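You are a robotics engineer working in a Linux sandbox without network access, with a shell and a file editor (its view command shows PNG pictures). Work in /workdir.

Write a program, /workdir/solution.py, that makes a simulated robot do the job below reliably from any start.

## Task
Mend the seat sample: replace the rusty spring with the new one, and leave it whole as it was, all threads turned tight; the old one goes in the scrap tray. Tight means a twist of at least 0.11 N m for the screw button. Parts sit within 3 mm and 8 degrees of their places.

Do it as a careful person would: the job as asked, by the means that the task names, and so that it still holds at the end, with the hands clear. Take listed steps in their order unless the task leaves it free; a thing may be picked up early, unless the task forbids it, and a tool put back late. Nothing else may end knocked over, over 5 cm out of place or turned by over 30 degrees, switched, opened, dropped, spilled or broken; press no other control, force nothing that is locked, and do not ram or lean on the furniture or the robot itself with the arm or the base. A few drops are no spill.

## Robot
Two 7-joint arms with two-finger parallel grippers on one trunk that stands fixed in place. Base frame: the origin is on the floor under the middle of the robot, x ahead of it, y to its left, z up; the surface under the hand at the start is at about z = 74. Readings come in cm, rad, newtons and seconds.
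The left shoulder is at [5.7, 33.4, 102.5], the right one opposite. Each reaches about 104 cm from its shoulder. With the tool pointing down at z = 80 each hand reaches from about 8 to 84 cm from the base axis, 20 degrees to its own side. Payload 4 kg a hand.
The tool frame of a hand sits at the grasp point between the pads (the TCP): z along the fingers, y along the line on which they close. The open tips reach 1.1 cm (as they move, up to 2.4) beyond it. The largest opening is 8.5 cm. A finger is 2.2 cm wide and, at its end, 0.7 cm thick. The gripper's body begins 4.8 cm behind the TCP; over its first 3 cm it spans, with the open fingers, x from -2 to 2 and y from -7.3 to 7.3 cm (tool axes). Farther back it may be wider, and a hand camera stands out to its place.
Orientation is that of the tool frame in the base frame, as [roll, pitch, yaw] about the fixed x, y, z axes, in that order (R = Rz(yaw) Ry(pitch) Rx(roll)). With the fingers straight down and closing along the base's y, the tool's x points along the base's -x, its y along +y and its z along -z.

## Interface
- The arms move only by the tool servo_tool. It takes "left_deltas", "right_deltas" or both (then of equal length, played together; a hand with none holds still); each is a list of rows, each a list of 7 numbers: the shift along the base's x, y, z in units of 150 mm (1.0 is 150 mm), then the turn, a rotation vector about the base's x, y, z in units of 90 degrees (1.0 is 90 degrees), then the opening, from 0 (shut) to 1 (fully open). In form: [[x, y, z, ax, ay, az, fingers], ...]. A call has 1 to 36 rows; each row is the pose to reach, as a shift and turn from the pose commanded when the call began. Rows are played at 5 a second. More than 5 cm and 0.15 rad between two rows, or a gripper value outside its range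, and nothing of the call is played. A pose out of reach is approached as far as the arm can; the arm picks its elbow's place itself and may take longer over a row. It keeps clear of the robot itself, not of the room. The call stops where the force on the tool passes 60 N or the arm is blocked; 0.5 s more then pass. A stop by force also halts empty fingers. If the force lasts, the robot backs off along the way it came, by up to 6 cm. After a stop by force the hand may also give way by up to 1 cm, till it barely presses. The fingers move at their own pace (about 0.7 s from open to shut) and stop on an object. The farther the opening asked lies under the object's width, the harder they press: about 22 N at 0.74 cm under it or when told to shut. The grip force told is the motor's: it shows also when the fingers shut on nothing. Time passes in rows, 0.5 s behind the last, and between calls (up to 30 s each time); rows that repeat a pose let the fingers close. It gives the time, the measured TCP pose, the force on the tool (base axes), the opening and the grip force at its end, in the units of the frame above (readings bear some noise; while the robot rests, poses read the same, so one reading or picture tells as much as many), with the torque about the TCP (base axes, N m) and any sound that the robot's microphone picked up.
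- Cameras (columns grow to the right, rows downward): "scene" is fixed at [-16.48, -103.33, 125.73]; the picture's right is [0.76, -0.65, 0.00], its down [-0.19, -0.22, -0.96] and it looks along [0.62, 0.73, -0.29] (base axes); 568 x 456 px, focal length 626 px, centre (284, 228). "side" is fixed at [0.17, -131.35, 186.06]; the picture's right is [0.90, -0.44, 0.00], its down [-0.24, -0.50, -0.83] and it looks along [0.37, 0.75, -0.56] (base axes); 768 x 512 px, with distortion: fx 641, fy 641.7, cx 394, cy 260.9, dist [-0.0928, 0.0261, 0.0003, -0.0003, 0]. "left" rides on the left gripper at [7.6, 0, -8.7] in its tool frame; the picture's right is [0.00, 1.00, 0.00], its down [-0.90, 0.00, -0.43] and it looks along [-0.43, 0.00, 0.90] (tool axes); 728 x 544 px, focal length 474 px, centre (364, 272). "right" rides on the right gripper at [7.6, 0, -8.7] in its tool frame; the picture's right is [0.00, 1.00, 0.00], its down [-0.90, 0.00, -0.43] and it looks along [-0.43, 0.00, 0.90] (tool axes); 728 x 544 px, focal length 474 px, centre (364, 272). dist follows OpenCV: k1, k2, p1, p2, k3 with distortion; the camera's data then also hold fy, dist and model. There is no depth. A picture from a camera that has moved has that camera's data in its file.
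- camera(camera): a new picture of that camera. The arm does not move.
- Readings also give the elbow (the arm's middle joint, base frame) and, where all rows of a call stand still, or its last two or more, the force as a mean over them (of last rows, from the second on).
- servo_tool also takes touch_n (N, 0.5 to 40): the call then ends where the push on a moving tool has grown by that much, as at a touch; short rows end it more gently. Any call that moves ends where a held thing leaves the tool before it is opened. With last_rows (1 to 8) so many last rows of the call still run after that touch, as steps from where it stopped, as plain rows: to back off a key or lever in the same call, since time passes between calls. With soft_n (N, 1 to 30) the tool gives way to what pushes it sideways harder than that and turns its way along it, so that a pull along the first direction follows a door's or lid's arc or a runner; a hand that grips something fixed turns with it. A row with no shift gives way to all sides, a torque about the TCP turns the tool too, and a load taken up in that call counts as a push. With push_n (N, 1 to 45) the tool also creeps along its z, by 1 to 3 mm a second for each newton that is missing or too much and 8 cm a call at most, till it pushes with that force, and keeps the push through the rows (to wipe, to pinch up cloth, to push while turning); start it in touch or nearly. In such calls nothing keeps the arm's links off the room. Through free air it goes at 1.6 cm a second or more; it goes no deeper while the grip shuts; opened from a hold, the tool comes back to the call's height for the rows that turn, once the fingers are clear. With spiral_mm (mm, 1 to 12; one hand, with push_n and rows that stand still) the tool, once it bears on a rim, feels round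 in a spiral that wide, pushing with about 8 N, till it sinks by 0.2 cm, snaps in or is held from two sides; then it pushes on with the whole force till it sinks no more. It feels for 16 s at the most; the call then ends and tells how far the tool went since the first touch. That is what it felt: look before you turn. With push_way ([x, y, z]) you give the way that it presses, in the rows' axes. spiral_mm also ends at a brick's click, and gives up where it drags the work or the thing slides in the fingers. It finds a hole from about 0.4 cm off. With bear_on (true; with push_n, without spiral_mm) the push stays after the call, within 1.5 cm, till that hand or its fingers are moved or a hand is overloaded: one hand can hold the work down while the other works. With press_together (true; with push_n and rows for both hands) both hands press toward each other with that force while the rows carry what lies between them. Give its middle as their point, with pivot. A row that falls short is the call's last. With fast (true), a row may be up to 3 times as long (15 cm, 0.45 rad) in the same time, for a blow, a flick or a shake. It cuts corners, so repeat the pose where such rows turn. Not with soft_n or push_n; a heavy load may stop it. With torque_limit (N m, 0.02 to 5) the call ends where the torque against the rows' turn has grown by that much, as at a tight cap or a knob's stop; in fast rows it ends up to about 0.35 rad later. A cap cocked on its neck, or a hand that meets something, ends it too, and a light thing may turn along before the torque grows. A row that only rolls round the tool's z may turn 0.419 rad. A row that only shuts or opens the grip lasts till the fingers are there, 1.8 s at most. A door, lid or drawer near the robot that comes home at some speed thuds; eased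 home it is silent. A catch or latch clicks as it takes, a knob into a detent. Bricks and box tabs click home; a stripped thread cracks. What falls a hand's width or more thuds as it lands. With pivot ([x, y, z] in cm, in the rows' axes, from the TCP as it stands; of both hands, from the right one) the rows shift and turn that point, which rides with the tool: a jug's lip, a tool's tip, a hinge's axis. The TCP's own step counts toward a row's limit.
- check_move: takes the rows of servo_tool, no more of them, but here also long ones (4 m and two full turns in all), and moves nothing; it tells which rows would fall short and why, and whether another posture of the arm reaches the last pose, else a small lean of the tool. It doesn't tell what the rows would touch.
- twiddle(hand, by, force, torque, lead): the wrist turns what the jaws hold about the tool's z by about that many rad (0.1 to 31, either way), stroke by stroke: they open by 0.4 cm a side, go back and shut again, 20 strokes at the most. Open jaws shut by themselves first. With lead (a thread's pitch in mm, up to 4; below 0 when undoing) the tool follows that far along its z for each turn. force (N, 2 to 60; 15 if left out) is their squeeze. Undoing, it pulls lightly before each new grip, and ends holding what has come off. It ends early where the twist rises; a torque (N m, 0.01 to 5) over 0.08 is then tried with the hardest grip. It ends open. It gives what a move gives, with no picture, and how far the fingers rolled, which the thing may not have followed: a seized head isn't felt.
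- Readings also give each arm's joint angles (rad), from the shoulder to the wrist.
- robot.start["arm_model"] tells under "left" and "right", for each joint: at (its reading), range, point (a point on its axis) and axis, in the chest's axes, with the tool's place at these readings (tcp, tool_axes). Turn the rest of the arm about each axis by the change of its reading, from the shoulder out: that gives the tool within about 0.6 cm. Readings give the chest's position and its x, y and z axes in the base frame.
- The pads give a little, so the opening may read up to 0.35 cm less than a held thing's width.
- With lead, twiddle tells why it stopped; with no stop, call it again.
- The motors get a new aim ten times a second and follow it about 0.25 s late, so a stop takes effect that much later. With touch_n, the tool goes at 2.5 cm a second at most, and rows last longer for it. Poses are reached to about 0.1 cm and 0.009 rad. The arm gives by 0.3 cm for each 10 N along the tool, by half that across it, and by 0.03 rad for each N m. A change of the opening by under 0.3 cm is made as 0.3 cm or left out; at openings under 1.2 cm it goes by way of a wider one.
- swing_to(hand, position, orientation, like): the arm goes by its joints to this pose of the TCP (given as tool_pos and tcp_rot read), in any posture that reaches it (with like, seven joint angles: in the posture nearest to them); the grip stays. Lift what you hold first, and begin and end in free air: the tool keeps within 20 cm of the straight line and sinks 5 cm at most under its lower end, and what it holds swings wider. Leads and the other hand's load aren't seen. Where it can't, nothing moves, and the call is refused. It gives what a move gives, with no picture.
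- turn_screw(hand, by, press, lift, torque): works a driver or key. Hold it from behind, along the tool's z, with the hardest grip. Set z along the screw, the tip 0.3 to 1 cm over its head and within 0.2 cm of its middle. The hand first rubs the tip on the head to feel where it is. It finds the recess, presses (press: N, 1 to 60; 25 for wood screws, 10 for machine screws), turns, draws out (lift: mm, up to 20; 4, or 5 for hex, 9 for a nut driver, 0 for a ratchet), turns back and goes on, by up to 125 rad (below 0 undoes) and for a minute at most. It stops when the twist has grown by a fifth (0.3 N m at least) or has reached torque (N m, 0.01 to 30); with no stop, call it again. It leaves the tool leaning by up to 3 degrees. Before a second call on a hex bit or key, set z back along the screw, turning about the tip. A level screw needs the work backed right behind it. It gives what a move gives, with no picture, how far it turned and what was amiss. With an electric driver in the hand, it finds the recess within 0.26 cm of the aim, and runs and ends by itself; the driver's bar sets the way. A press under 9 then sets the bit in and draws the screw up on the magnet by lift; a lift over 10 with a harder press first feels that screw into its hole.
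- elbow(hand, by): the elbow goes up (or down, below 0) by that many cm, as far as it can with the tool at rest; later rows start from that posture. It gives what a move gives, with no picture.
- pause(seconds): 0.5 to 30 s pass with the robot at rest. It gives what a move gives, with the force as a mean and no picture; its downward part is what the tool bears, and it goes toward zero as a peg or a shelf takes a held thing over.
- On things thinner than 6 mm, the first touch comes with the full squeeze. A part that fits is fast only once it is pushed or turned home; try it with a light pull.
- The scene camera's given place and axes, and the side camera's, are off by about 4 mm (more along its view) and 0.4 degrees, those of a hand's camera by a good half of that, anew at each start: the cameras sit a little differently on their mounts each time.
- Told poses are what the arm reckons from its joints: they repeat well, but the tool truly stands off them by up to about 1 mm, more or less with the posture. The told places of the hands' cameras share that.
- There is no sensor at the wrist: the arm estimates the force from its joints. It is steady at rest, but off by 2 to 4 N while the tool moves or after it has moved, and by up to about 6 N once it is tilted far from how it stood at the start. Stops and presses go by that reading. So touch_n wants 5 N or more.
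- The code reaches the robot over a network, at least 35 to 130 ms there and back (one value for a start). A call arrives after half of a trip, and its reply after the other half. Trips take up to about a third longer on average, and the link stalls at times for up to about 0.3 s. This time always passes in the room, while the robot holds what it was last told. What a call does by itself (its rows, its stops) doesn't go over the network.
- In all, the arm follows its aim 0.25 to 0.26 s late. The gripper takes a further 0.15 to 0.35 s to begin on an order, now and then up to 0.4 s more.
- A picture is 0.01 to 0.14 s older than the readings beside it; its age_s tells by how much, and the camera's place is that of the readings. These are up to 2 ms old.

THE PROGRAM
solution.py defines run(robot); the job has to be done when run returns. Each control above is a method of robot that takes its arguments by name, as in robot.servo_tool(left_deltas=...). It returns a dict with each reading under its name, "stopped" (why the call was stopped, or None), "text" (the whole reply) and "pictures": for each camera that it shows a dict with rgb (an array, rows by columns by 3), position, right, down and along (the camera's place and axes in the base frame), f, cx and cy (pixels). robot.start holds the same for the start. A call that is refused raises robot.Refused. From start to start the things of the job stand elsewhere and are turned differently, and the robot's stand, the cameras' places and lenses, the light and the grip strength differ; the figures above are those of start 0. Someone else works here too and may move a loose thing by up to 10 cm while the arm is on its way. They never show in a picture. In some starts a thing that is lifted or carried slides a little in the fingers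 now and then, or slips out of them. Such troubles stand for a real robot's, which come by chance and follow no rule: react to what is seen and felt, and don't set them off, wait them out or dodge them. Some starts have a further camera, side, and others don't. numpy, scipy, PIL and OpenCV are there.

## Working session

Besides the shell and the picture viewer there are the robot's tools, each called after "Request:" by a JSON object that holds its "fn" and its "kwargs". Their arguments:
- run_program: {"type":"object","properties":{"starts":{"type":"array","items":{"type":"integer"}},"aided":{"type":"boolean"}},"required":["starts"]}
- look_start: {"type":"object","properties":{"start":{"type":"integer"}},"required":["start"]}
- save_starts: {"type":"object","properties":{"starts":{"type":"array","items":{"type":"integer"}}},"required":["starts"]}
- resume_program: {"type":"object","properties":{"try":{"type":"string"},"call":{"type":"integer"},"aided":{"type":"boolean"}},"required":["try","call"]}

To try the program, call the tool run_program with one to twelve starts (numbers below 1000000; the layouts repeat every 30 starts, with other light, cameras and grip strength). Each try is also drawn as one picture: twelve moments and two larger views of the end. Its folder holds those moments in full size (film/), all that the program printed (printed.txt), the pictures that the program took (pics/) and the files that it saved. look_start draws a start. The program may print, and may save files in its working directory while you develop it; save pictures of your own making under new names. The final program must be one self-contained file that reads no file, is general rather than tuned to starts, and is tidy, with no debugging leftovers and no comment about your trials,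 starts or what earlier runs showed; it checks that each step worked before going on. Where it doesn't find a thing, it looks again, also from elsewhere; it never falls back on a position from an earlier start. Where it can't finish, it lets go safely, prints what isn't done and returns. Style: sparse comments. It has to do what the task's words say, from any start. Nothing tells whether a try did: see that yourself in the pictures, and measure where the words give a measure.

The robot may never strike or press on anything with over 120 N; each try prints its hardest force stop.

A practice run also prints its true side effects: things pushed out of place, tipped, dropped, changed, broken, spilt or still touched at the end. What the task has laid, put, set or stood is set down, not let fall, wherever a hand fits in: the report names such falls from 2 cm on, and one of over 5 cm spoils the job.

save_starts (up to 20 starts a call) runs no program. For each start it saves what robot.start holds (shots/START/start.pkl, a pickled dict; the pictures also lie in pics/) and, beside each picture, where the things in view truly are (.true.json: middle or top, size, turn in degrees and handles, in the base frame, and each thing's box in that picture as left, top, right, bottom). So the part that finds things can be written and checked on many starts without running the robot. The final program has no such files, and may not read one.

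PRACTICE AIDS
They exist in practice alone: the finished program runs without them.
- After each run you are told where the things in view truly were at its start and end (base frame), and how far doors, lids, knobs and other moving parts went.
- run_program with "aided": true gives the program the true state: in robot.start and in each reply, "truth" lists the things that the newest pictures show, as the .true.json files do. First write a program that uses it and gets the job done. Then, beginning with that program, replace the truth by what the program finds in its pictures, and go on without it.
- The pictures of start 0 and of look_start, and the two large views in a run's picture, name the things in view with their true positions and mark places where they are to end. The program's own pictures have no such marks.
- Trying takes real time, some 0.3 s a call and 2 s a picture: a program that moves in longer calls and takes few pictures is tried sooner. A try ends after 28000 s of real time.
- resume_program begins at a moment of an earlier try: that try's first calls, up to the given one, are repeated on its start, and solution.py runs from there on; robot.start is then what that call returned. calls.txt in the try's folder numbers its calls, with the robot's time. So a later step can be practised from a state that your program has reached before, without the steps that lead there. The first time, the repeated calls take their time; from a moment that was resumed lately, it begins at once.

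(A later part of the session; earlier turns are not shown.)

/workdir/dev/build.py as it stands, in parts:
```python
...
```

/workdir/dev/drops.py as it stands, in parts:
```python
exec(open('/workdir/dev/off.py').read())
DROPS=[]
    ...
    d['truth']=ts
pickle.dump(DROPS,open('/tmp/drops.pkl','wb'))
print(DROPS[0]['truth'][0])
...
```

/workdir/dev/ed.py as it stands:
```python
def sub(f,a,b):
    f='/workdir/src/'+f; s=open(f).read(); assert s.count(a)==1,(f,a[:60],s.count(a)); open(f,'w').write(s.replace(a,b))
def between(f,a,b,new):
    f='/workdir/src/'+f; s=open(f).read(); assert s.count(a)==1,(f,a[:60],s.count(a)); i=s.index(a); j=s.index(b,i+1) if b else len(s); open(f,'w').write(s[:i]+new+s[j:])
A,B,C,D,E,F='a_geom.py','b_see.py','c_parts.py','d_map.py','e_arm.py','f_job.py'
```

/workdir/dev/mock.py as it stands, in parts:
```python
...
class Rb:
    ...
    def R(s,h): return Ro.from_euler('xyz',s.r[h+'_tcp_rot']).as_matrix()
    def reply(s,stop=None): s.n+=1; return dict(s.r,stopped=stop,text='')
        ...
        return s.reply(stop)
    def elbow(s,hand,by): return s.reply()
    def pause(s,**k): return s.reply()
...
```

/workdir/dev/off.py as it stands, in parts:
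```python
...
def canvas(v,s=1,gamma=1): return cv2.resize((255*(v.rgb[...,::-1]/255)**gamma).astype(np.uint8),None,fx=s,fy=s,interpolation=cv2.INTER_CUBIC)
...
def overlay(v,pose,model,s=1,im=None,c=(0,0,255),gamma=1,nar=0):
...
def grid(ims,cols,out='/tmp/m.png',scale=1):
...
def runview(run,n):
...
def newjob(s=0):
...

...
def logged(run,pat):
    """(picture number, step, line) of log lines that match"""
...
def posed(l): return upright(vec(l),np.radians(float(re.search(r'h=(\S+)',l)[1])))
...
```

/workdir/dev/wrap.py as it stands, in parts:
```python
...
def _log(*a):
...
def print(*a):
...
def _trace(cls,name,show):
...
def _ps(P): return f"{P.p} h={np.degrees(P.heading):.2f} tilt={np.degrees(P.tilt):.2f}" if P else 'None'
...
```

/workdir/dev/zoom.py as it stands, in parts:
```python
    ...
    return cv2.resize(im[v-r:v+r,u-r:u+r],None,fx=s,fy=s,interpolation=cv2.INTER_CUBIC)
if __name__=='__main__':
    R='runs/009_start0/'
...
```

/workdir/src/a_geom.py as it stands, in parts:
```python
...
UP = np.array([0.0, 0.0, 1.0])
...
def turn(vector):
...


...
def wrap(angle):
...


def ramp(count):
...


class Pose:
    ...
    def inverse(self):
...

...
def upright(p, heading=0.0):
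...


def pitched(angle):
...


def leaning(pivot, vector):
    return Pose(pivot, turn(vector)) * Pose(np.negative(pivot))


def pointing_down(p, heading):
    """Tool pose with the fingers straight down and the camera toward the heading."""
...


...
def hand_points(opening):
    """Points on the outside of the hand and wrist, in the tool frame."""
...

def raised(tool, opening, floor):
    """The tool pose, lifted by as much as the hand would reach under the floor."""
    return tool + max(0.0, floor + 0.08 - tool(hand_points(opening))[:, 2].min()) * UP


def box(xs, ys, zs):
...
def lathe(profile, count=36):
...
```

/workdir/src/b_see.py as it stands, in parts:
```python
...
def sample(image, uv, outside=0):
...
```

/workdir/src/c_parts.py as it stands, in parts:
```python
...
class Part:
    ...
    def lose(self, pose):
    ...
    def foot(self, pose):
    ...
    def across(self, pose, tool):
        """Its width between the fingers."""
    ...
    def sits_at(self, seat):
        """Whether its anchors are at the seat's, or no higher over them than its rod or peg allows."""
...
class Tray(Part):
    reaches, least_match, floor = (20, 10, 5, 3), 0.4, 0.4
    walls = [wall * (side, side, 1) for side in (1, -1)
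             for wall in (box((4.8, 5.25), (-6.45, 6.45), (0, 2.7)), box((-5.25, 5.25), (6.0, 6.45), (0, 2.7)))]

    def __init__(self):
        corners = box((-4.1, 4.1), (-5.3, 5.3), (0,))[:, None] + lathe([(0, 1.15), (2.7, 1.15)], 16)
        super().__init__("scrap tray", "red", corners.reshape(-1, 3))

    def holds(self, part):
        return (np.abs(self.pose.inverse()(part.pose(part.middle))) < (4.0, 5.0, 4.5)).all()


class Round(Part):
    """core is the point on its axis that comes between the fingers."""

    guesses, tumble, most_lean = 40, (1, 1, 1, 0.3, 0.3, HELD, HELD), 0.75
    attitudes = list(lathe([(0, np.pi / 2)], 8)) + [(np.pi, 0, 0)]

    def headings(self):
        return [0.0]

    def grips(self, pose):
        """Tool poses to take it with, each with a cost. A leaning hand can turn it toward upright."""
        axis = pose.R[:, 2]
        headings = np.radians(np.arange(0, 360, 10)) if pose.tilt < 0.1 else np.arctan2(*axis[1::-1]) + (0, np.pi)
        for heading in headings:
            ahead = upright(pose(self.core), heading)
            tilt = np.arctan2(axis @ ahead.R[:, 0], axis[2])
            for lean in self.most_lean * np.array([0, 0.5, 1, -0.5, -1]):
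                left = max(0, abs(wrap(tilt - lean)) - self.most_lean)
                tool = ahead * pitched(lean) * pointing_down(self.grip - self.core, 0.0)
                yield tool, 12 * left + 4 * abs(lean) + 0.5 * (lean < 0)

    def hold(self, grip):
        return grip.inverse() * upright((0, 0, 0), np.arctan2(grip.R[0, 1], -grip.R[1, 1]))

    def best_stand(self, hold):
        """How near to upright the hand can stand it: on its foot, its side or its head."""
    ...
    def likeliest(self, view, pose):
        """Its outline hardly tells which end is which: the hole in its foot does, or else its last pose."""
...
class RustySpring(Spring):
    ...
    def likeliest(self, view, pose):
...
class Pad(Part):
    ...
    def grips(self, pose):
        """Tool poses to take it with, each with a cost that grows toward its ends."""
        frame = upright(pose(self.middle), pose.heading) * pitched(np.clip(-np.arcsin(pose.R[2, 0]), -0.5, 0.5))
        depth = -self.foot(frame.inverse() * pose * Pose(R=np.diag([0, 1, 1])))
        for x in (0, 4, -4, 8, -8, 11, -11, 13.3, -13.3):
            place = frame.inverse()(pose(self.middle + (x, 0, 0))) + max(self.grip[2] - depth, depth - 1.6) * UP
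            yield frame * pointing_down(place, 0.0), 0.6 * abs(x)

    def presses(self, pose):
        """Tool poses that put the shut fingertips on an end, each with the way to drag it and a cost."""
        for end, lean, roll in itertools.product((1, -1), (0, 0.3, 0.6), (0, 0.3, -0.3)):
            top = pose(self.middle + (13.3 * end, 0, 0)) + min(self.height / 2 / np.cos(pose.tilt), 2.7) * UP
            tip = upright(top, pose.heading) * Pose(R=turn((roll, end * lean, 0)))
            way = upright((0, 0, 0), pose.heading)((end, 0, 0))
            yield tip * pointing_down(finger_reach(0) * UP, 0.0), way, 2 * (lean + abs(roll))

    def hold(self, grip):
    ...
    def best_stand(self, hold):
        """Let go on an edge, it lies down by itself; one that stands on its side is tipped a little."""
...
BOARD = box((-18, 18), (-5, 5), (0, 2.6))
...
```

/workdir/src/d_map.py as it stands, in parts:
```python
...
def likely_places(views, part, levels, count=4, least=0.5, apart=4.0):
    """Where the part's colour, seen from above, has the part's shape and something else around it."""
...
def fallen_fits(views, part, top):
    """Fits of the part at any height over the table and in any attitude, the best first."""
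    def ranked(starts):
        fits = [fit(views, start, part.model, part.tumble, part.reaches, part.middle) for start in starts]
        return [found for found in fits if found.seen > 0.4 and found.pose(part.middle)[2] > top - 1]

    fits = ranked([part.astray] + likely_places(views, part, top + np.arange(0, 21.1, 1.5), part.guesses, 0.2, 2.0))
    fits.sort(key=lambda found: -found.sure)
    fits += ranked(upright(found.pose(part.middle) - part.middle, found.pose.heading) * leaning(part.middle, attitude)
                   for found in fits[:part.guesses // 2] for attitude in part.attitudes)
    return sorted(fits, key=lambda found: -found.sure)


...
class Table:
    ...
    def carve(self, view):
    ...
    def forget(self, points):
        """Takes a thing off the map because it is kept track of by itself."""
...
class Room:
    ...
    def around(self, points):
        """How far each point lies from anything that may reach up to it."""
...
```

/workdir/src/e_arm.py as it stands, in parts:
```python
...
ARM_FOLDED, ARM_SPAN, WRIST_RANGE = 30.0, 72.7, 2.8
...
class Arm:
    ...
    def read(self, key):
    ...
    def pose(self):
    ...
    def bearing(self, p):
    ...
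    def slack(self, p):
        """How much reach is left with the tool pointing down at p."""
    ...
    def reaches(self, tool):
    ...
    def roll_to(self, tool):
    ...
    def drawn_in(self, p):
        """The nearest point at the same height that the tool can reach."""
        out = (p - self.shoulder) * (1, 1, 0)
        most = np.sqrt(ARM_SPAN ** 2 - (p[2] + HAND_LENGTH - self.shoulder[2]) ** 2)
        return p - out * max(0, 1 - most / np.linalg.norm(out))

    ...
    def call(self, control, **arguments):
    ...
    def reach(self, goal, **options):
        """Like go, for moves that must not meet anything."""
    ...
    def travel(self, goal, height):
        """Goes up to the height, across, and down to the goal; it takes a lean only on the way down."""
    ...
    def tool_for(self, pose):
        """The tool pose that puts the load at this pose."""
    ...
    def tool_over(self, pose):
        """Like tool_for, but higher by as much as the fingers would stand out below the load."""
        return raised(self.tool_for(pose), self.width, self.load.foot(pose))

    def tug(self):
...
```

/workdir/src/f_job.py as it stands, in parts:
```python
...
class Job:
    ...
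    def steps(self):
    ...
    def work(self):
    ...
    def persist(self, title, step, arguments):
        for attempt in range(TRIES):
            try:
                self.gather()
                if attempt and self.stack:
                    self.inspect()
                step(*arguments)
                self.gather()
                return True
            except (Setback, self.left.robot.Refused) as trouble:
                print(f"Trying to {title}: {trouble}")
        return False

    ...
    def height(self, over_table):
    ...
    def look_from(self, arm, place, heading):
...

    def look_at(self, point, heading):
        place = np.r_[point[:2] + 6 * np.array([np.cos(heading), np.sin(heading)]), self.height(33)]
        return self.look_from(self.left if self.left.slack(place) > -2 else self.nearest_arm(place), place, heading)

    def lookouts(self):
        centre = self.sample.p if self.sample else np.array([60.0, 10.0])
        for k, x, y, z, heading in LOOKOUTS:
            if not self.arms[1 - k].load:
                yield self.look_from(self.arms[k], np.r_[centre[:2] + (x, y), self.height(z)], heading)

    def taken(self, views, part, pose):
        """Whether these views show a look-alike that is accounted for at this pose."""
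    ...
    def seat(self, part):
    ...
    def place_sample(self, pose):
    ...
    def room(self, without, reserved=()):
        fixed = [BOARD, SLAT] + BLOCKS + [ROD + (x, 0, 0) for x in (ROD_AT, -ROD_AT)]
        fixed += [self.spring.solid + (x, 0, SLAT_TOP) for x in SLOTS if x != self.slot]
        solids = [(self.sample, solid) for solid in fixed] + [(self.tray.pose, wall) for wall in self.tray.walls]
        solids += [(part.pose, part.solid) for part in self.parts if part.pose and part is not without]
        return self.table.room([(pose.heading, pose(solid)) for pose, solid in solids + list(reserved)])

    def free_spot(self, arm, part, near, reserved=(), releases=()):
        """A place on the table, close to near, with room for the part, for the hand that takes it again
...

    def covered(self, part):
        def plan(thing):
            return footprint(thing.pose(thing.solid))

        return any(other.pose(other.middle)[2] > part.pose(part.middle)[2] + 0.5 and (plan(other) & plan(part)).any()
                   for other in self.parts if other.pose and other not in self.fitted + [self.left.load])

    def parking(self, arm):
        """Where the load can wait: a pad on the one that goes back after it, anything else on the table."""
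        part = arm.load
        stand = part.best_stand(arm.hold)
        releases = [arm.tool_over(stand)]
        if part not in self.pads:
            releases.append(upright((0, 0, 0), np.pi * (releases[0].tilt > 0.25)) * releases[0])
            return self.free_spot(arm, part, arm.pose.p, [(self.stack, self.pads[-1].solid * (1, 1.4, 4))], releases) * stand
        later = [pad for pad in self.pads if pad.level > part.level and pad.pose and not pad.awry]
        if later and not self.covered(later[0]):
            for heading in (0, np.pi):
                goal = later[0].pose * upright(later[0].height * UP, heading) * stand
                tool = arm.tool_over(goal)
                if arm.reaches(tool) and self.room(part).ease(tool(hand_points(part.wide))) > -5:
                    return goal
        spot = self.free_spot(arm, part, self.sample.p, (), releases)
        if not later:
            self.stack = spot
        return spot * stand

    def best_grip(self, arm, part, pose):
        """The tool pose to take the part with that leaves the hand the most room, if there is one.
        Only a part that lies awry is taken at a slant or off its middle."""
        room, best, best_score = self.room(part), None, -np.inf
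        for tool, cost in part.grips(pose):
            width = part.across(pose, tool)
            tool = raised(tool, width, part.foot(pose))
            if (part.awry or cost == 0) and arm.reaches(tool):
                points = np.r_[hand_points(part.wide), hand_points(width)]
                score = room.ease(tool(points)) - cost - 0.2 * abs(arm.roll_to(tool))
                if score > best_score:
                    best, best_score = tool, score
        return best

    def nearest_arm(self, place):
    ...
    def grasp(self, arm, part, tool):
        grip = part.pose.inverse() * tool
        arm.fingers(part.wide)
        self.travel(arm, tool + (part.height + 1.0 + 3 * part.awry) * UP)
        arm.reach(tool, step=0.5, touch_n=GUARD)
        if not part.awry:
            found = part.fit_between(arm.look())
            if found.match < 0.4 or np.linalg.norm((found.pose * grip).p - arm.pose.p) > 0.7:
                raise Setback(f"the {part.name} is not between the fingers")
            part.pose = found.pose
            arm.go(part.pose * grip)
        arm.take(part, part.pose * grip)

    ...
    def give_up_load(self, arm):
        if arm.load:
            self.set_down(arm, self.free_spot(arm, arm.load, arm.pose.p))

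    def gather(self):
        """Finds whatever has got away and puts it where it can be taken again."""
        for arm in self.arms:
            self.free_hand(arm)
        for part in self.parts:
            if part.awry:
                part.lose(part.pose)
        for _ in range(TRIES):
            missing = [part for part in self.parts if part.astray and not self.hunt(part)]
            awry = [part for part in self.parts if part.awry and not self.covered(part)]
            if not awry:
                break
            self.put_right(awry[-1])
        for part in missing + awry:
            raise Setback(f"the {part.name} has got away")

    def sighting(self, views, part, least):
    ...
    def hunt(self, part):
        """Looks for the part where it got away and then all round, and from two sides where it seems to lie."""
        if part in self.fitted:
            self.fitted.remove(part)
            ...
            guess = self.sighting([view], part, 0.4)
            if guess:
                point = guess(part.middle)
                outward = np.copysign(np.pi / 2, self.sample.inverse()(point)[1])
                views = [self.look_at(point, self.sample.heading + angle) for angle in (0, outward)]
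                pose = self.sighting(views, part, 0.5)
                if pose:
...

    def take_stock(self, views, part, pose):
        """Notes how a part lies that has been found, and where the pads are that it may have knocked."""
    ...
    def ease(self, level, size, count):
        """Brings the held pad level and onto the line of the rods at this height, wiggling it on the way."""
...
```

```bash
cd /workdir && cat > /tmp/e4.py <<'EOF'
exec(open('/workdir/dev/ed.py').read())
sub(F,'''                step(*arguments)
                self.gather()
''','''                step(*arguments)
''')
between(F,'    def covered(self','    def parking','')
sub(F,'if later and not self.covered(later[0]):','if later:')
sub(F,'if part.awry and not self.covered(part)]','if part.awry]')
sub(F,'''for part in self.parts if part.pose and part is not without]
''','''for part in self.parts if part.pose and part not in (without, self.tray)]
''')
sub(C,'''box((-5.25, 5.25), (6.0, 6.45), (0, 2.7)))]
''','''box((-5.25, 5.25), (6.0, 6.45), (0, 2.7)))]
    walls.append(box((-5, 5), (-6, 6), (0, floor)))
''')
sub(F,'''            if not self.arms[1 - k].load:
                yield self.look_from''','''            yield self.look_from''')
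sub(F,'''self.free_spot(arm, arm.load, arm.pose.p))''','''self.free_spot(arm, arm.load, arm.pose.p) * arm.load.best_stand(arm.hold))''')
between(F,'    def look_at','    def lookouts','''    def look_at(self, point, heading):
        """Looks at the point with the camera toward the heading, or from the near side if that is too far."""
        place = np.r_[point[:2] + 6 * np.array([np.cos(heading), np.sin(heading)]), self.height(33)]
        arm = self.left if self.left.slack(place) > -2 else self.nearest_arm(place)
        if arm.slack(place) < -6 and np.cos(heading - arm.bearing(place)) > 0.7:
            return self.look_at(point, heading + np.pi)
        return self.look_from(arm, place, heading)

''')
sub(E,'''        return p - out * max(0, 1 - most / np.linalg.norm(out))''','''        return p + out * (np.clip(np.linalg.norm(out), ARM_FOLDED + 4, most) / np.linalg.norm(out) - 1)''')
sub(E,'that the tool can reach."""\n        out = (p','that the tool can reach with ease."""\n        out = (p')
s=open('/workdir/dev/mock.py').read()
s=s.replace("    def elbow(s","""    def swing_to(s,hand,position,orientation,like): s.r[hand+'_tool_pos']=position; s.r[hand+'_tcp_rot']=orientation; s.r[hand+'_joint angles']=like; s.start[hand+'_swung']=1; return s.reply()
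    def elbow(s""")
open('/workdir/dev/mock.py','w').write(s)
EOF
python3 /tmp/e4.py && python3 dev/build.py dev && for a in "1" "3" "4" "1 0.05 1" "3 0.05 2" "4 0.1 3"; do (timeout 500 python3 dev/mock.py $a 2>&1 | tail -8 | cut -c1-200); done
```

```text
1837 lines
    yield from likely_places(views, part, self.height(level))
               ~~~~~~~~~~~~~^^^^^^^^^^^^^^^^^^^^^^^^^^^^^^^^^
  File "/workdir/solution.py", line 605, in likely_places
    for level in levels:
                 ^^^^^^
TypeError: 'float' object is not iterable

mock done 6 0
    yield from likely_places(views, part, self.height(level))
               ~~~~~~~~~~~~~^^^^^^^^^^^^^^^^^^^^^^^^^^^^^^^^^
  File "/workdir/solution.py", line 605, in likely_places
    for level in levels:
                 ^^^^^^
TypeError: 'float' object is not iterable

mock done 6 0
    yield from likely_places(views, part, self.height(level))
               ~~~~~~~~~~~~~^^^^^^^^^^^^^^^^^^^^^^^^^^^^^^^^^
  File "/workdir/solution.py", line 605, in likely_places
    for level in levels:
                 ^^^^^^
TypeError: 'float' object is not iterable

mock done 6 0
    yield from likely_places(views, part, self.height(level))
               ~~~~~~~~~~~~~^^^^^^^^^^^^^^^^^^^^^^^^^^^^^^^^^
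  File "/workdir/solution.py", line 605, in likely_places
    for level in levels:
                 ^^^^^^
TypeError: 'float' object is not iterable

mock done 6 0
    yield from likely_places(views, part, self.height(level))
               ~~~~~~~~~~~~~^^^^^^^^^^^^^^^^^^^^^^^^^^^^^^^^^
  File "/workdir/solution.py", line 605, in likely_places
    for level in levels:
                 ^^^^^^
TypeError: 'float' object is not iterable

mock done 6 0
    yield from likely_places(views, part, self.height(level))
               ~~~~~~~~~~~~~^^^^^^^^^^^^^^^^^^^^^^^^^^^^^^^^^
  File "/workdir/solution.py", line 605, in likely_places
    for level in levels:
                 ^^^^^^
TypeError: 'float' object is not iterable

mock done 6 0
```

```bash
cd /workdir && cat > /tmp/e5.py <<'EOF'
exec(open('/workdir/dev/ed.py').read())
sub(F,'yield from likely_places(views, part, self.height(level))','yield from likely_places(views, part, [self.height(level)])')
EOF
python3 /tmp/e5.py && python3 dev/build.py dev && for a in "1" "3" "4" "1 0.05 1" "3 0.05 2" "4 0.1 3"; do (timeout 90 python3 dev/mock.py $a 2>&1 | tail -8 | cut -c1-200); done; nproc
```

```text
1837 lines
mock done 1205 1104
mock done 1308 1119
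Trying to screw on the left button: the left button does not take the thread
Trying to screw on the left button: the left button does not take the thread
Trying to screw on the left button: the left button does not take the thread
Trying to screw on the left button: the left button does not take the thread
Trying to screw on the left button: the left button does not take the thread
Trying to screw on the left button: the left button does not take the thread
Not done: screw on the left button; screw on the right button
mock done 1707 1577
Trying to screw on the left button: the left button is not between the fingers
mock done 1236 1156
Trying to take off the cover pad: the cover pad is not where it was put
Trying to put back the firm foam pad: the firm foam pad has not gone all the way down
Trying to put back the soft foam pad: the soft foam pad is not between the fingers
Trying to screw on the left button: the left button is not in the hand
mock done 1734 1505
Trying to screw on the right button: the right button lies where no hand can take it
Trying to screw on the right button: the right button lies where no hand can take it
Trying to screw on the right button: the right button lies where no hand can take it
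Trying to screw on the right button: the right button lies where no hand can take it
Trying to screw on the right button: the right button lies where no hand can take it
Trying to screw on the right button: the right button lies where no hand can take it
Not done: screw on the right button
mock done 1610 1419
2
```

```bash
cd /workdir && cat > /tmp/f2.py <<'EOF'
exec(open('/workdir/dev/off.py').read())
import time
from multiprocessing import Pool
D=pickle.load(open('/tmp/drops.pkl','rb'))
def setup(k):
    d=D[k]; job=newjob(0); part=[p for p in job.parts if p.name==d['name']][0]
    job.table.top=74.0
    l=[l for n,st,l in logged(d['run'],r'^\s+inspect') if n<d['pics'][0]][-1]
    job.place_sample(posed(l)); job.slot=2.7
    l=[l for n,st,l in logged(d['run'],r'fit_resting scrap tray')][-1]; job.tray.pose=posed(l)
    order=job.buttons+job.pads[::-1]+[job.rusty,job.spring]
    for p in order[:order.index(part)+1]:
        if p in job.fitted: job.fitted.remove(p); p.pose=None
    job.place_sample(job.sample)
    ns=sorted(int(os.path.basename(f)[1:-4]) for f in glob.glob(f"/workdir/runs/{d['run']}/v*.pkl"))
    for n in ns[:6]+d['pics']: job.table.carve(runview(d['run'],n))
    job.table.forget(job.sample(BOARD)); job.table.forget(job.tray.pose(job.tray.solid))
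    part.lose(upright(d['p']-part.grip,np.pi/2))
    return d,job,part,[runview(d['run'],n) for n in d['pics']]
def one(k):
    d,job,part,views=setup(k); t0=time.time()
    g=job.sighting(views[:1],part,0.4); t1=time.time()-t0
    pose=job.sighting(views[:2],part,0.5)
    if not pose: return f'{k} {part.name} nothing; guess {g and g(part.middle)}'
    pose=part.likeliest(views[0],pose); c=pose(part.middle); t=min(d['truth'],key=lambda t:np.linalg.norm(t['centre']-c))
    job.take_stock([],part,pose) if 0 else None
    part.pose=pose; on=part.sits_at(job.seat(part)); part.awry=True; t2=time.time()
    tool=job.best_grip(job.left,part,pose) or job.best_grip(job.right,part,pose)
    gr='NOGRIP' if tool is None else f"grip {(pose.inverse()*tool).p.round(1)} lean {tool.tilt:.2f} h {tool.heading:.1f}"
    return f"{k:2d} {part.name[:6]:6s} g={'None' if g is None else np.linalg.norm(g(part.middle)-c).round(1)} err={np.abs(c-t['centre']).max():.1f} tilt={np.degrees(np.arccos(pose.R[2,2])):.0f}/{t['tilt']:.0f} rel={job.sample.inverse()(c).round().astype(int)} on={int(on)} {gr} {t1:.0f}s {t2-t0-t1:.0f}s {time.time()-t2:.1f}s"
if __name__=='__main__':
    cv2.setNumThreads(1)
    with Pool(2) as P:
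        for l in P.imap(one,eval(sys.argv[1])): print(l,flush=True)
EOF
OMP_NUM_THREADS=1 timeout 560 python3 /tmp/f2.py "range(43)"
```

```text
 0 right  g=0.8 err=0.2 tilt=180/180 rel=[-31  -5   1] on=0 grip [-0.8 -0.1 -1.5] lean 0.37 h 3.0 2s 1s 0.2s
 1 left b g=0.1 err=0.8 tilt=0/0 rel=[ 18 -13   0] on=0 grip [0.  0.  2.7] lean 0.00 h -1.9 2s 2s 0.1s
 2 cover  g=0.1 err=0.1 tilt=31/148 rel=[0 8 2] on=0 NOGRIP 1s 1s 0.0s
 3 soft f g=0.4 err=0.2 tilt=0/0 rel=[ 0 14  1] on=0 grip [0.  0.  2.3] lean 0.00 h 1.6 1s 1s 0.0s
 4 firm f g=0.3 err=0.2 tilt=7/8 rel=[ 0  0 19] on=1 grip [ 0.  -0.   2.3] lean 0.12 h 1.6 1s 2s 0.0s
5 right button nothing; guess [51.658 -9.371 74.873]
 6 left b g=0.1 err=0.3 tilt=0/0 rel=[26 -1  1] on=0 grip [0.  0.  2.7] lean 0.00 h -2.6 2s 2s 0.1s
 7 cover  g=0.2 err=0.2 tilt=0/0 rel=[-1 14  1] on=0 grip [0.  0.  2.3] lean 0.00 h 1.6 1s 1s 0.0s
 8 soft f g=0.2 err=0.2 tilt=0/0 rel=[ 0 15  3] on=0 grip [0.  0.  2.3] lean 0.00 h 1.6 1s 1s 0.0s
 9 right  g=0.5 err=0.1 tilt=0/0 rel=[-38  19   1] on=0 grip [0.  0.  2.7] lean 0.00 h -1.9 1s 1s 0.1s
10 left b g=0.6 err=0.7 tilt=0/0 rel=[19  4  0] on=0 grip [-0.3  1.4  2.6] lean 0.75 h -1.4 2s 2s 0.1s
11 cover  g=0.1 err=0.2 tilt=0/0 rel=[ 0  0 18] on=1 grip [0.  0.  2.3] lean 0.00 h 1.6 1s 2s 0.0s
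12 soft f g=0.2 err=0.1 tilt=0/0 rel=[ 1 15  3] on=0 grip [0.  0.  2.3] lean 0.00 h 1.6 1s 1s 0.0s
13 firm f g=0.1 err=0.2 tilt=0/0 rel=[ 1 14  4] on=0 grip [0.  0.  2.3] lean 0.00 h 1.6 1s 1s 0.0s
14 felt pad nothing; guess [43.606  6.262 87.031]
15 rusty  g=1.0 err=0.1 tilt=81/71 rel=[2 6 7] on=0 grip [ 0.9 -0.   3. ] lean 0.00 h -0.1 2s 1s 0.0s
16 new spring nothing; guess [73.952 14.045 85.759]
17 right  g=0.7 err=0.1 tilt=0/0 rel=[-13   0  20] on=1 grip [0.  0.  2.7] lean 0.00 h 3.0 2s 3s 0.1s
18 left b g=0.7 err=0.2 tilt=0/0 rel=[26  3  1] on=0 grip [0.  0.  2.7] lean 0.00 h -2.6 2s 2s 0.2s
19 cover  g=0.5 err=0.3 tilt=0/0 rel=[-3 13  1] on=0 grip [0.  0.  2.3] lean 0.00 h 1.4 1s 2s 0.0s
20 soft f g=0.1 err=0.2 tilt=6/6 rel=[ 0  0 18] on=1 grip [0.  0.  2.3] lean 0.10 h 1.6 1s 2s 0.0s
21 right  g=0.7 err=0.1 tilt=0/0 rel=[-26  -2   1] on=0 grip [-0.8  0.   2.7] lean 0.37 h 3.1 2s 1s 0.1s
22 left b g=0.3 err=0.4 tilt=0/0 rel=[25  1  1] on=0 grip [0.  0.  2.7] lean 0.00 h -2.6 2s 2s 0.2s
23 cover  g=0.2 err=0.4 tilt=0/0 rel=[  7 -11   1] on=0 grip [0.  0.  2.3] lean 0.00 h 1.6 1s 2s 0.0s
24 soft f g=0.1 err=0.1 tilt=0/0 rel=[  8 -13   3] on=0 grip [0.  0.  2.3] lean 0.00 h 1.6 1s 1s 0.0s
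25 firm f g=0.2 err=0.1 tilt=34/33 rel=[ 4 -8  3] on=0 NOGRIP 1s 1s 0.0s
26 felt pad nothing; guess [ 75.274 -16.247  74.807]
27 rusty  g=1.6 err=1.2 tilt=0/56 rel=[-28  13   3] on=0 grip [0.  0.  3.8] lean 0.00 h 3.1 1s 1s 0.1s
28 new sp g=24.4 err=0.1 tilt=0/0 rel=[3 0 9] on=1 grip [0.  0.  3.8] lean 0.00 h -1.9 2s 2s 0.1s
29 right  g=0.4 err=0.2 tilt=180/180 rel=[-29  -1   1] on=0 grip [-1.1  0.9 -1.1] lean 0.75 h 0.7 2s 2s 0.2s
30 left b g=21.0 err=0.1 tilt=0/0 rel=[13  0 20] on=1 grip [0.  0.  2.7] lean 0.00 h -3.0 2s 2s 0.2s
31 cover  g=0.2 err=0.1 tilt=0/0 rel=[ 0 13  1] on=0 grip [0.  0.  2.3] lean 0.00 h 1.5 1s 2s 0.0s
32 right  g=0.3 err=0.6 tilt=0/0 rel=[-13  13   0] on=0 grip [0.  0.  2.7] lean 0.00 h -1.9 2s 3s 0.2s
33 left b g=0.4 err=0.1 tilt=0/0 rel=[ 14 -14   1] on=0 grip [0.  0.  2.7] lean 0.00 h -1.9 2s 3s 0.1s
34 cover  g=0.1 err=0.1 tilt=0/0 rel=[ 9 -2 18] on=0 grip [0.  0.  2.3] lean 0.00 h 0.8 1s 2s 0.0s
35 right  g=0.7 err=0.1 tilt=0/0 rel=[-21   0   1] on=0 grip [-1.1 -0.9  2.6] lean 0.75 h -2.4 2s 2s 0.1s
36 left b g=1.0 err=0.2 tilt=0/0 rel=[ 16 -11   1] on=0 grip [0.  0.  2.7] lean 0.00 h -0.7 2s 2s 0.1s
37 cover  g=0.3 err=0.4 tilt=31/31 rel=[0 8 3] on=0 NOGRIP 1s 1s 0.0s
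38 soft f g=0.1 err=0.1 tilt=0/0 rel=[ 1 14  1] on=0 grip [0.  0.  2.3] lean 0.00 h 1.6 1s 2s 0.0s
39 firm f g=0.2 err=0.1 tilt=0/0 rel=[ 0 14  3] on=0 grip [0.  0.  2.3] lean 0.00 h 1.6 1s 2s 0.0s
40 felt p g=0.2 err=0.1 tilt=0/0 rel=[ 1 15  4] on=0 grip [0.  0.  2.3] lean 0.00 h 1.6 1s 1s 0.0s
41 rusty  g=2.0 err=0.2 tilt=0/0 rel=[-31  12   3] on=0 grip [0.  0.  3.8] lean 0.00 h -2.6 1s 1s 0.1s
42 new sp g=4.8 err=0.0 tilt=0/0 rel=[3 0 9] on=1 grip [0.  0.  3.8] lean 0.00 h -1.7 2s 2s 0.1s
```

```bash
cd /workdir && cat > /tmp/f3.py <<'EOF'
exec(open('/tmp/f2.py').read().split("if __name__")[0])
ims=[]
for k in eval(sys.argv[1]):
    d,job,part,views=setup(k)
    fits=[f for f in fallen_fits(views[:2],part,74.0) if not job.taken(views[:2],part,f.pose)]
    t=min(d['truth'],key=lambda t:np.linalg.norm(t['centre'][:2]-d['p'][:2]))
    near=[f for f in fits if np.linalg.norm(f.pose(part.middle)-t['centre'])<3]
    print(k,part.name,t['centre'],t['tilt'],[(f"{f.sure:.2f}/{f.match:.2f}/{f.seen:.2f}",(f.pose(part.middle)-t['centre']).round(1).tolist(),round(np.degrees(f.pose.tilt))) for f in near[:3]])
    for v in views[:2]:
        s=1 if isinstance(part,Pad) else 3
        im=overlay(v,near[0].pose,part.model,s) if near else canvas(v,s)
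        im=around(im,v,t['centre'],200 if s==1 else 140,s); im=cv2.resize(im,(280,280)); cv2.putText(im,str(k),(5,25),0,.8,(0,0,255),2); ims.append(im)
grid(ims,4)
EOF
OMP_NUM_THREADS=1 python3 /tmp/f3.py "[1,10,32,5,14,16,26,27]"
```

```text
1 left button [73.1, 26.9, 74.9] 0 [('0.87/0.91/1.00', [0.0, 0.1, -0.8], 3), ('0.85/0.90/1.00', [0.0, 0.0, -0.1], 2), ('0.73/0.78/1.00', [0.0, -0.0, -0.2], 7)]
10 left button [61.6, 37.6, 74.9] 0 [('0.72/0.75/1.00', [-0.0, 0.1, -0.7], 2), ('0.72/0.75/1.00', [0.0, 0.0, 0.0], 2), ('0.64/0.68/1.00', [-0.0, 0.6, 0.3], 79)]
32 right button [47.0, 0.9, 74.9] 0 [('0.86/0.91/1.00', [0.1, 0.1, -0.6], 9), ('0.86/0.91/1.00', [0.1, 0.1, -0.6], 9), ('0.86/0.91/1.00', [0.1, 0.0, 0.0], 9)]
5 right button [55.7, -7.0, 74.9] 0 []
14 felt pad [58.8, 19.1, 76.3] 136 []
16 new spring [65.5, 26.6, 83.2] 0 []
26 felt pad [77.5, 17.9, 74.6] 180 []
27 rusty spring [41.1, -19.7, 77.8] 56 [('0.70/0.72/1.00', [1.0, -0.1, -1.2], 3), ('0.68/0.69/1.00', [-0.1, -0.1, -0.3], 82), ('0.67/0.68/1.00', [-0.1, -0.1, -0.3], 82)]
```

View /tmp/m.png

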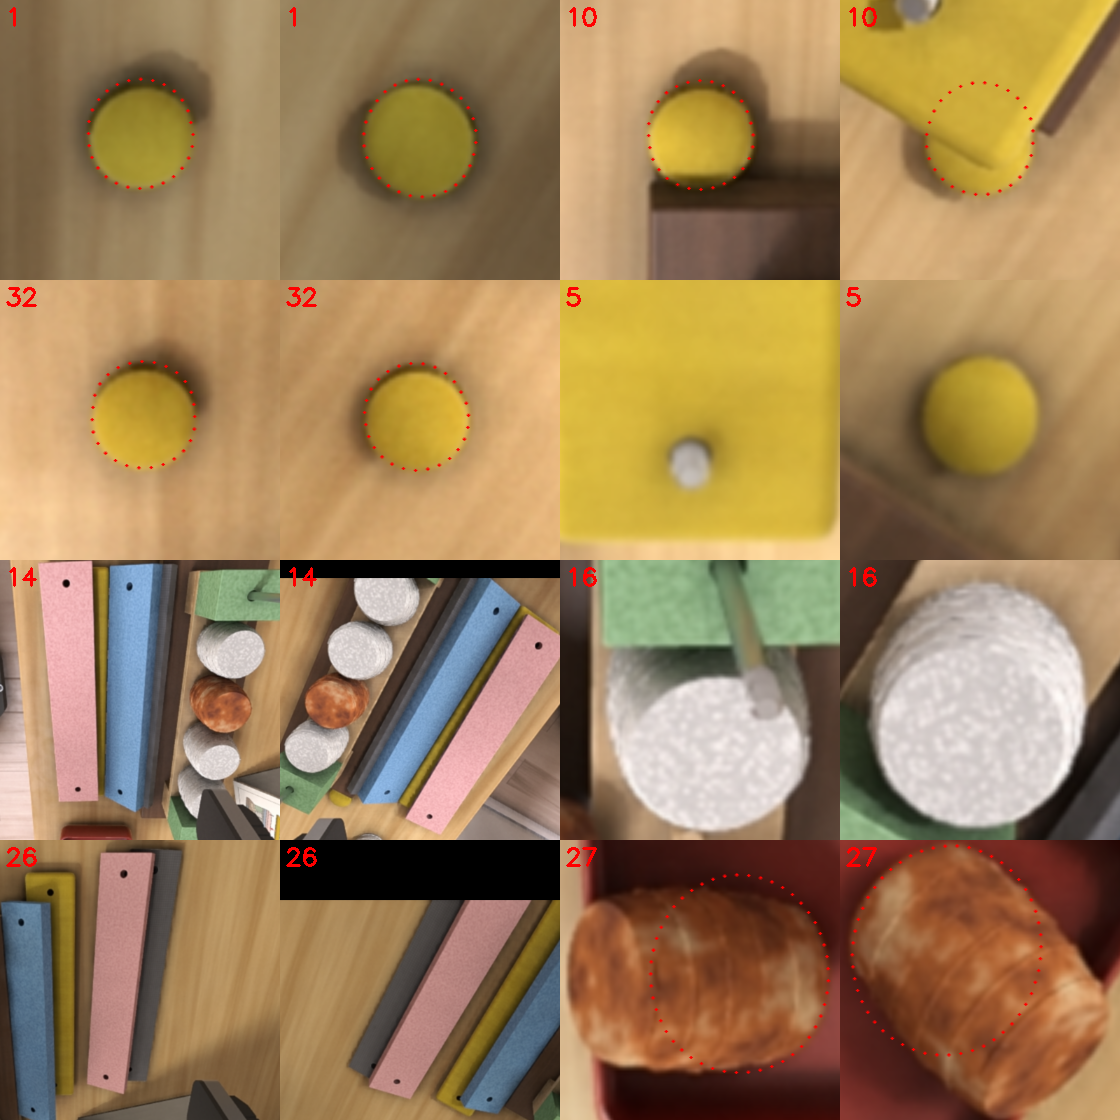

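```bash
cd /workdir && cat > /tmp/e6.py <<'EOF'
exec(open('/workdir/dev/ed.py').read())
sub(D,'found.pose(part.middle)[2] > top - 1]','part.foot(found.pose) > top - 0.45]')
sub(C,'list(lathe([(0, np.pi / 2)], 8)) + [(np.pi, 0, 0)]','list(lathe([(0, 1.0), (0, np.pi / 2)], 8)) + [(np.pi, 0, 0)]')
sub(C,'guesses, tumble, most_lean = 40,','guesses, tumble, most_lean = 30,')
sub(D,'for found in fits[:part.guesses // 2] for','for found in fits[:2 + part.guesses // 4] for')
sub(C,'''        for heading in headings:
            ahead = upright(pose(self.core), heading)
''','''        low = pose(self.core)[2] - self.foot(pose) < 0.8
        for heading in headings:
            ahead = upright(pose(self.core), heading)
''')
sub(C,'''                tool = ahead * pitched(lean) * pointing_down(self.grip - self.core, 0.0)
                yield tool, 12 * left + 4 * abs(lean) + 0.5 * (lean < 0)
''','''                place = self.grip - self.core - (0.7 * low * np.sign(lean), 0, 0)
                yield ahead * pitched(lean) * pointing_down(place, 0.0), 12 * left + 4 * abs(lean) + 0.5 * (lean < 0)
''')
between(C,'''        """Tool poses to take it with, each with a cost that grows toward its ends."""''','    def presses','''        """Tool poses to take it with, each with a cost that grows toward its ends and with a roll against it."""
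        roll, pitch, heading = Rotation.from_matrix(pose.R).as_euler("xyz")
        for lean in {0.0, *np.clip(roll, (-0.3, -0.6), (0.3, 0.6))} if abs(roll) < 1.1 else {0.0}:
            frame = upright(pose(self.middle), heading) * pitched(np.clip(pitch, -0.5, 0.5)) * rolled(lean)
            depth = -self.foot(frame.inverse() * pose * Pose(R=np.diag([0, 1, 1])))
            for x in (0, 4, -4, 8, -8, 11, -11, 13.3, -13.3):
                place = frame.inverse()(pose(self.middle + (x, 0, 0))) + max(self.grip[2] - depth, depth - 1.6) * UP
                yield frame * pointing_down(place, 0.0), 0.6 * abs(x) + 4 * abs(roll - lean)

''')
sub(C,'''upright(top, pose.heading) * Pose(R=turn((roll, end * lean, 0)))''','''upright(top, pose.heading) * pitched(end * lean) * rolled(roll)''')
sub(A,'''def leaning(pivot''','''def rolled(angle):
    return Pose(R=turn((angle, 0, 0)))


def leaning(pivot''')
sub(F,'''            tool = raised(tool, width, part.foot(pose))
            if (part.awry or cost == 0) and arm.reaches(tool):
                points = np.r_[hand_points(part.wide), hand_points(width)]
                score = room.ease(tool(points)) - cost - 0.2 * abs(arm.roll_to(tool))
                if score > best_score:
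                    best, best_score = tool, score
''','''            points = np.r_[hand_points(part.wide), hand_points(part.across(pose, tool))]
            rise = shortfall(tool(points), part.foot(pose))
            tool = tool + rise * UP
            if (part.awry or cost < 0.1) and rise < 0.6 and arm.reaches(tool):
                score = room.ease(tool(points)) - cost - 3 * rise - 0.2 * abs(arm.roll_to(tool))
                if score > best_score:
                    best, best_score = tool, score
''')
sub(F,'''            width = part.across(pose, tool)
''','')
between(A,'def raised','def box','''def shortfall(points, floor):
    """How far the points must be lifted to keep off the floor."""
    return max(0.0, floor + 0.08 - points[:, 2].min())


''')
sub(E,'''        return raised(self.tool_for(pose), self.width, self.load.foot(pose))
''','''        tool = self.tool_for(pose)
        return tool + shortfall(tool(hand_points(self.width)), self.load.foot(pose)) * UP
''')
sub(F,'''self.travel(arm, tool + (part.height + 1.0 + 3 * part.awry) * UP)''','''self.travel(arm, tool * Pose(-(part.height + 1.0 + 2 * part.awry) * UP))''')
sub(F,'''                outward = np.copysign(np.pi / 2, self.sample.inverse()(point)[1])
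                views = [self.look_at(point, self.sample.heading + angle) for angle in (0, outward)]
''','''                x, y, _ = self.sample.inverse()(point)
                views = [self.look_at(point, self.sample.heading + angle)
                         for angle in (np.pi * (x < -5), np.copysign(np.pi / 2, y))]
''')
sub(F,'and from two sides where it seems to lie','and from two open sides where it seems to lie')
EOF
python3 /tmp/e6.py; OMP_NUM_THREADS=1 timeout 560 python3 /tmp/f2.py "[0,1,2,6,10,15,17,21,22,25,27,28,29,30,32,35,37,41,42]"
```

```text
 0 right  g=1.0 err=0.5 tilt=46/180 rel=[-31  -4   1] on=0 grip [1.5 0.1 2. ] lean 0.00 h 0.1 1s 2s 0.0s
 1 left b g=1.5 err=0.1 tilt=0/0 rel=[ 18 -13   1] on=0 grip [0.  0.  2.7] lean 0.00 h -1.9 1s 2s 0.1s
 2 cover  g=0.1 err=0.1 tilt=31/148 rel=[0 8 2] on=0 grip [-0.  -0.2  2.7] lean 0.54 h 1.6 1s 2s 0.0s
 6 left b g=0.1 err=0.3 tilt=0/0 rel=[26 -1  1] on=0 grip [0.  0.  2.7] lean 0.00 h -2.6 1s 2s 0.2s
10 left b g=0.1 err=0.0 tilt=0/0 rel=[19  4  1] on=0 NOGRIP 1s 2s 0.2s
15 rusty  g=0.1 err=0.1 tilt=71/71 rel=[2 6 7] on=0 grip [ 0.8 -0.   3.2] lean 0.00 h -0.1 1s 2s 0.0s
17 right  g=0.4 err=0.1 tilt=0/0 rel=[-13   0  20] on=1 grip [0.  0.  2.7] lean 0.00 h 3.0 1s 2s 0.1s
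21 right  g=0.5 err=0.1 tilt=0/0 rel=[-26  -2   1] on=0 grip [0.5 0.8 2.6] lean 0.75 h -2.1 1s 1s 0.1s
22 left b g=0.2 err=0.4 tilt=0/0 rel=[25  1  1] on=0 grip [0.  0.  2.7] lean 0.00 h -2.6 1s 2s 0.2s
25 firm f g=0.2 err=0.1 tilt=34/33 rel=[ 4 -8  3] on=0 NOGRIP 1s 2s 0.1s
27 rusty  g=0.6 err=0.1 tilt=56/56 rel=[-28  14   4] on=0 grip [ 0.7 -0.1  3.4] lean 0.00 h 3.0 1s 2s 0.0s
28 new sp g=0.5 err=0.1 tilt=0/0 rel=[3 0 9] on=1 grip [0.  0.  3.8] lean 0.00 h -1.9 1s 2s 0.1s
29 right  g=0.7 err=0.4 tilt=50/180 rel=[-29  -1   1] on=0 grip [-0.8 -0.7  2.4] lean 0.37 h 0.7 1s 2s 0.0s
30 left b g=21.0 err=0.1 tilt=0/0 rel=[13  0 20] on=1 grip [0.  0.  2.7] lean 0.00 h -3.0 1s 2s 0.2s
32 right  g=1.1 err=0.1 tilt=0/0 rel=[-13  13   1] on=0 grip [0.  0.  2.7] lean 0.00 h -1.9 2s 2s 0.2s
35 right  g=0.3 err=0.1 tilt=0/0 rel=[-21   0   1] on=0 grip [ 0.2 -0.9  2.6] lean 0.75 h 1.7 1s 2s 0.3s
37 cover  g=0.3 err=0.3 tilt=31/31 rel=[0 8 3] on=0 grip [ 0.  -0.2  2.7] lean 0.54 h 1.6 1s 2s 0.0s
41 rusty  g=2.0 err=0.2 tilt=0/0 rel=[-31  12   3] on=0 grip [0.  0.  3.8] lean 0.00 h -2.6 1s 2s 0.1s
42 new sp g=4.8 err=0.0 tilt=0/0 rel=[3 0 9] on=1 grip [0.  0.  3.8] lean 0.00 h -1.7 1s 2s 0.1s
```

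```bash
cd /workdir && cat > /tmp/f4.py <<'EOF'
exec(open('/tmp/f2.py').read().split("if __name__")[0])
for k in eval(sys.argv[1]):
    d,job,part,views=setup(k)
    fits=[f for f in fallen_fits(views[:2],part,74.0) if not job.taken(views[:2],part,f.pose)]
    t=min(d['truth'],key=lambda t:np.linalg.norm(t['centre'][:2]-d['p'][:2]))
    best={}
    for f in fits:
        a=np.degrees(np.arccos(f.pose.R[2,2])); best.setdefault(int(round(a/30)),(f"{a:.0f}:{f.sure:.2f} e{np.abs(f.pose(part.middle)-t['centre']).max():.1f}"))
    print(k,part.name[:8],t['tilt'],list(best.values())[:5])
EOF
OMP_NUM_THREADS=1 python3 /tmp/f4.py "[0,29,1,6,9,10,17,18,21,22,27,15,41,28]"
```

```text
0 right bu 180 ['46:0.79 e0.5', '174:0.75 e0.2', '6:0.73 e0.4', '89:0.48 e25.8']
29 right bu 180 ['50:0.92 e0.4', '171:0.89 e0.2', '8:0.88 e0.4', '40:0.77 e0.4', '77:0.57 e0.6']
1 left but 0 ['2:0.85 e0.1', '173:0.73 e0.2', '64:0.72 e0.5', '38:0.67 e0.7', '88:0.48 e1.0']
6 left but 0 ['4:0.86 e0.3', '76:0.44 e16.7', '61:0.34 e16.7', '179:0.33 e15.9', '111:0.07 e20.5']
9 right bu 0 ['5:0.91 e0.1', '90:0.04 e22.9', '174:0.04 e22.7', '58:0.04 e23.0']
10 left but 0 ['2:0.72 e0.0', '99:0.42 e0.3', '54:0.35 e16.9', '106:0.26 e16.6', '173:0.22 e16.1']
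17 right bu 0 ['3:0.82 e0.1', '177:0.81 e0.6', '36:0.63 e0.1', '92:0.51 e0.5', '50:0.40 e0.2']
18 left but 0 ['10:0.83 e0.2', '55:0.32 e16.3', '90:0.30 e0.2', '178:0.25 e16.3', '106:0.03 e19.7']
21 right bu 0 ['10:0.85 e0.1', '85:0.41 e17.1', '71:0.35 e16.8', '173:0.26 e16.3']
22 left but 0 ['170:0.88 e0.4', '10:0.88 e0.3', '36:0.85 e0.4', '51:0.71 e0.6', '86:0.38 e0.5']
27 rusty sp 56 ['56:0.91 e0.1', '3:0.70 e1.2', '82:0.68 e0.3', '42:0.63 e0.6', '177:0.62 e0.8']
15 rusty sp 71 ['71:0.88 e0.1', '81:0.78 e0.1', '169:0.55 e1.2', '37:0.51 e2.5', '8:0.51 e0.6']
41 rusty sp 0 ['179:0.89 e0.2', '1:0.88 e0.2', '32:0.59 e2.6', '65:0.46 e1.0', '91:0.43 e0.8']
28 new spri 0 ['179:0.84 e0.1', '1:0.84 e0.1', '45:0.66 e0.4', '77:0.52 e0.6', '45:0.47 e0.3']
```

```bash
cd /workdir && cat > /tmp/e7.py <<'EOF'
exec(open('/workdir/dev/ed.py').read())
sub(D,'''    return sorted(fits, key=lambda found: -found.sure)
''','''    return sorted(fits, key=lambda found: 0.1 * np.sin(2 * found.pose.tilt) - found.sure)
''')
sub(D,'in any attitude, the best first."""','in any attitude, the likeliest first."""')
between(C,'        low = pose(self.core)','    def hold(self, grip):\n        return grip.inverse() * up','''        low = pose(self.core)[2] - self.foot(pose) < 0.8
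        for heading in headings:
            ahead = upright(pose(self.core), heading)
            tilt = np.arctan2(axis @ ahead.R[:, 0], axis[2])
            for lean in self.most_lean * np.array([0, 0.5, 1, -0.5, -1]):
                cost = 12 * max(0, abs(wrap(tilt - lean)) - self.most_lean) + 4 * abs(lean) + 0.5 * (lean < 0)
                for aside in np.sign(lean) * np.array([0.7, 0.3]) if low and lean else [0]:
                    yield ahead * pitched(lean) * pointing_down(self.grip - self.core - (aside, 0, 0), 0.0), cost

''')
EOF
python3 /tmp/e7.py; OMP_NUM_THREADS=1 timeout 560 python3 /tmp/f2.py "[0,2,4,10,15,20,25,27,29,37]"
cat > dev/x5.py <<'EOF'

# own drops at random moments of a carry
import random as _r
_play=Arm.play; _ARM=[None]; _COUNT={}
CHANCE=globals().get('CHANCE',{'Pad':.3,'Button':.35,'Spring':.6,'RustySpring':.4})
def _pl(self,steps,**o):
    if _ARM[0] is None or not self.load or o: return _play(self,steps,**o)
    if len(steps)<=_ARM[0]:
        _ARM[0]-=len(steps); return _play(self,steps,**o)
    k=_ARM[0]; _ARM[0]=None; steps=steps[:k+3]; part=self.load
    wide=min(8.5,self.width+1.0)
    rows=[[*map(float,np.r_[np.divide(s,15),np.divide(v,np.pi/2)]),(self.opening if i<k else wide)/8.5] for i,(s,v) in enumerate(steps)]
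    if isinstance(part,Round) and self.pose.p[2]>90 and _r.random()<.6:
        a=_r.choice([-1,1])*_r.uniform(.5,.9); ax=self.pose.R[:,1]
        rows=[[0,0,0,*map(float,ax*a*t/(np.pi/2)),self.opening/8.5] for t in ramp(8)]; rows+=[rows[-1][:6]+[wide/8.5]]*3
        rows+=[[0,0,0,*map(float,ax*a*(1-t)/(np.pi/2)),wide/8.5] for t in ramp(8)]
    self.call('servo_tool',**{self.name+'_deltas':rows}); self.aim=self.pose
    _log('PRINT DROP',part.name,self.pose.p); _play(self,[(np.zeros(3),np.zeros(3))]*3)
    return False
Arm.play=_pl
_lift=Job.lift
def _lf(self,arm):
    part=arm.load; _lift(self,arm); _ARM[0]=None
    if sum(_COUNT.values())<4 and _COUNT.get(part.name,0)<1 and _r.random()<CHANCE[type(part).__name__]:
        _COUNT[part.name]=1; _ARM[0]=_r.randrange(9 if isinstance(part,Pad) else 14)
Job.lift=_lf
_settle=Job.settle
def _st(self,*a): _ARM[0]=None; _settle(self,*a)
Job.settle=_st
def EXPERIMENT(job):
    _r.seed(round(job.left.readings['left_tool_pos'][0]*100)+SEED); job.work()
SEED=0
EOF
cat >> dev/wrap.py <<'EOF'
_trace(Job,'sighting',lambda r,s,v,p,l:f"{p.name} n={len(v)} {r and (r(p.middle).round(1),round(np.degrees(np.arccos(r.R[2,2]))),round(np.degrees(r.heading)))}")
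_trace(Job,'take_stock',lambda r,s,v,p,pose:f"{p.name} {pose(p.middle)} rel={s.sample.inverse()(pose(p.middle)).round()} tilt={np.degrees(np.arccos(pose.R[2,2])):.0f} h={np.degrees(pose.heading):.0f} awry={p.awry} fitted={p in s.fitted}")
_trace(Job,'best_grip',lambda r,s,a,p,pose:f"{p.name} {a.name} "+(f"{(pose.inverse()*r).p} lean={r.tilt:.2f} h={r.heading:.1f}" if r else 'None'))
_trace(Job,'draw_out',lambda r,s,p:p.name)
_trace(Job,'parking',lambda r,s,a:f"{a.load.name} {_ps(r)} awkward={a.awkward}")
EOF
EXP=dev/x5.py python3 dev/build.py dev && timeout 200 python3 dev/mock.py 5 2>&1 | tail -8 | cut -c1-200; grep -c DROP /tmp/mock/log.txt
```

```text
 0 right  g=0.6 err=0.2 tilt=180/180 rel=[-31  -5   1] on=0 grip [-0.8 -0.1 -1.5] lean 0.37 h 3.0 1s 2s 0.2s
 2 cover  g=0.1 err=0.1 tilt=31/148 rel=[0 8 2] on=0 grip [-0.  -0.2  2.7] lean 0.54 h 1.6 1s 2s 0.0s
 4 firm f g=0.3 err=0.2 tilt=7/8 rel=[ 0  0 19] on=1 grip [ 0.  -0.   2.3] lean 0.12 h 1.6 2s 2s 0.0s
10 left b g=0.1 err=0.0 tilt=0/0 rel=[19  4  1] on=0 grip [-0.2  1.2  2.6] lean 0.75 h -1.4 1s 2s 0.3s
15 rusty  g=1.1 err=0.1 tilt=71/71 rel=[2 6 7] on=0 grip [ 0.8 -0.   3.2] lean 0.00 h -0.1 1s 2s 0.0s
20 soft f g=0.1 err=0.2 tilt=6/6 rel=[ 0  0 18] on=1 grip [0.  0.  2.3] lean 0.10 h 1.6 1s 2s 0.0s
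25 firm f g=0.2 err=0.1 tilt=34/33 rel=[ 4 -8  3] on=0 NOGRIP 1s 2s 0.1s
27 rusty  g=0.9 err=0.1 tilt=56/56 rel=[-28  14   4] on=0 grip [ 0.7 -0.1  3.4] lean 0.00 h 3.0 1s 2s 0.0s
29 right  g=0.4 err=0.2 tilt=180/180 rel=[-29  -1   1] on=0 grip [-1.1  0.9 -1.1] lean 0.75 h 0.7 1s 2s 0.2s
37 cover  g=0.5 err=0.4 tilt=0/31 rel=[0 8 2] on=0 NOGRIP 1s 2s 0.0s
1883 lines
Trying to look the job over: there is no room to put the cover pad down
Trying to look the job over: there is no room to put the cover pad down
Trying to look the job over: there is no room to put the cover pad down
Trying to look the job over: there is no room to put the cover pad down
Trying to look the job over: there is no room to put the cover pad down
Trying to look the job over: there is no room to put the cover pad down
Not done: look the job over; take off the right button; take off the left button; take off the cover pad; take off the soft foam pad; take off the firm foam pad; take off the felt pad; scrap the rusty
mock done 142 140
0
```

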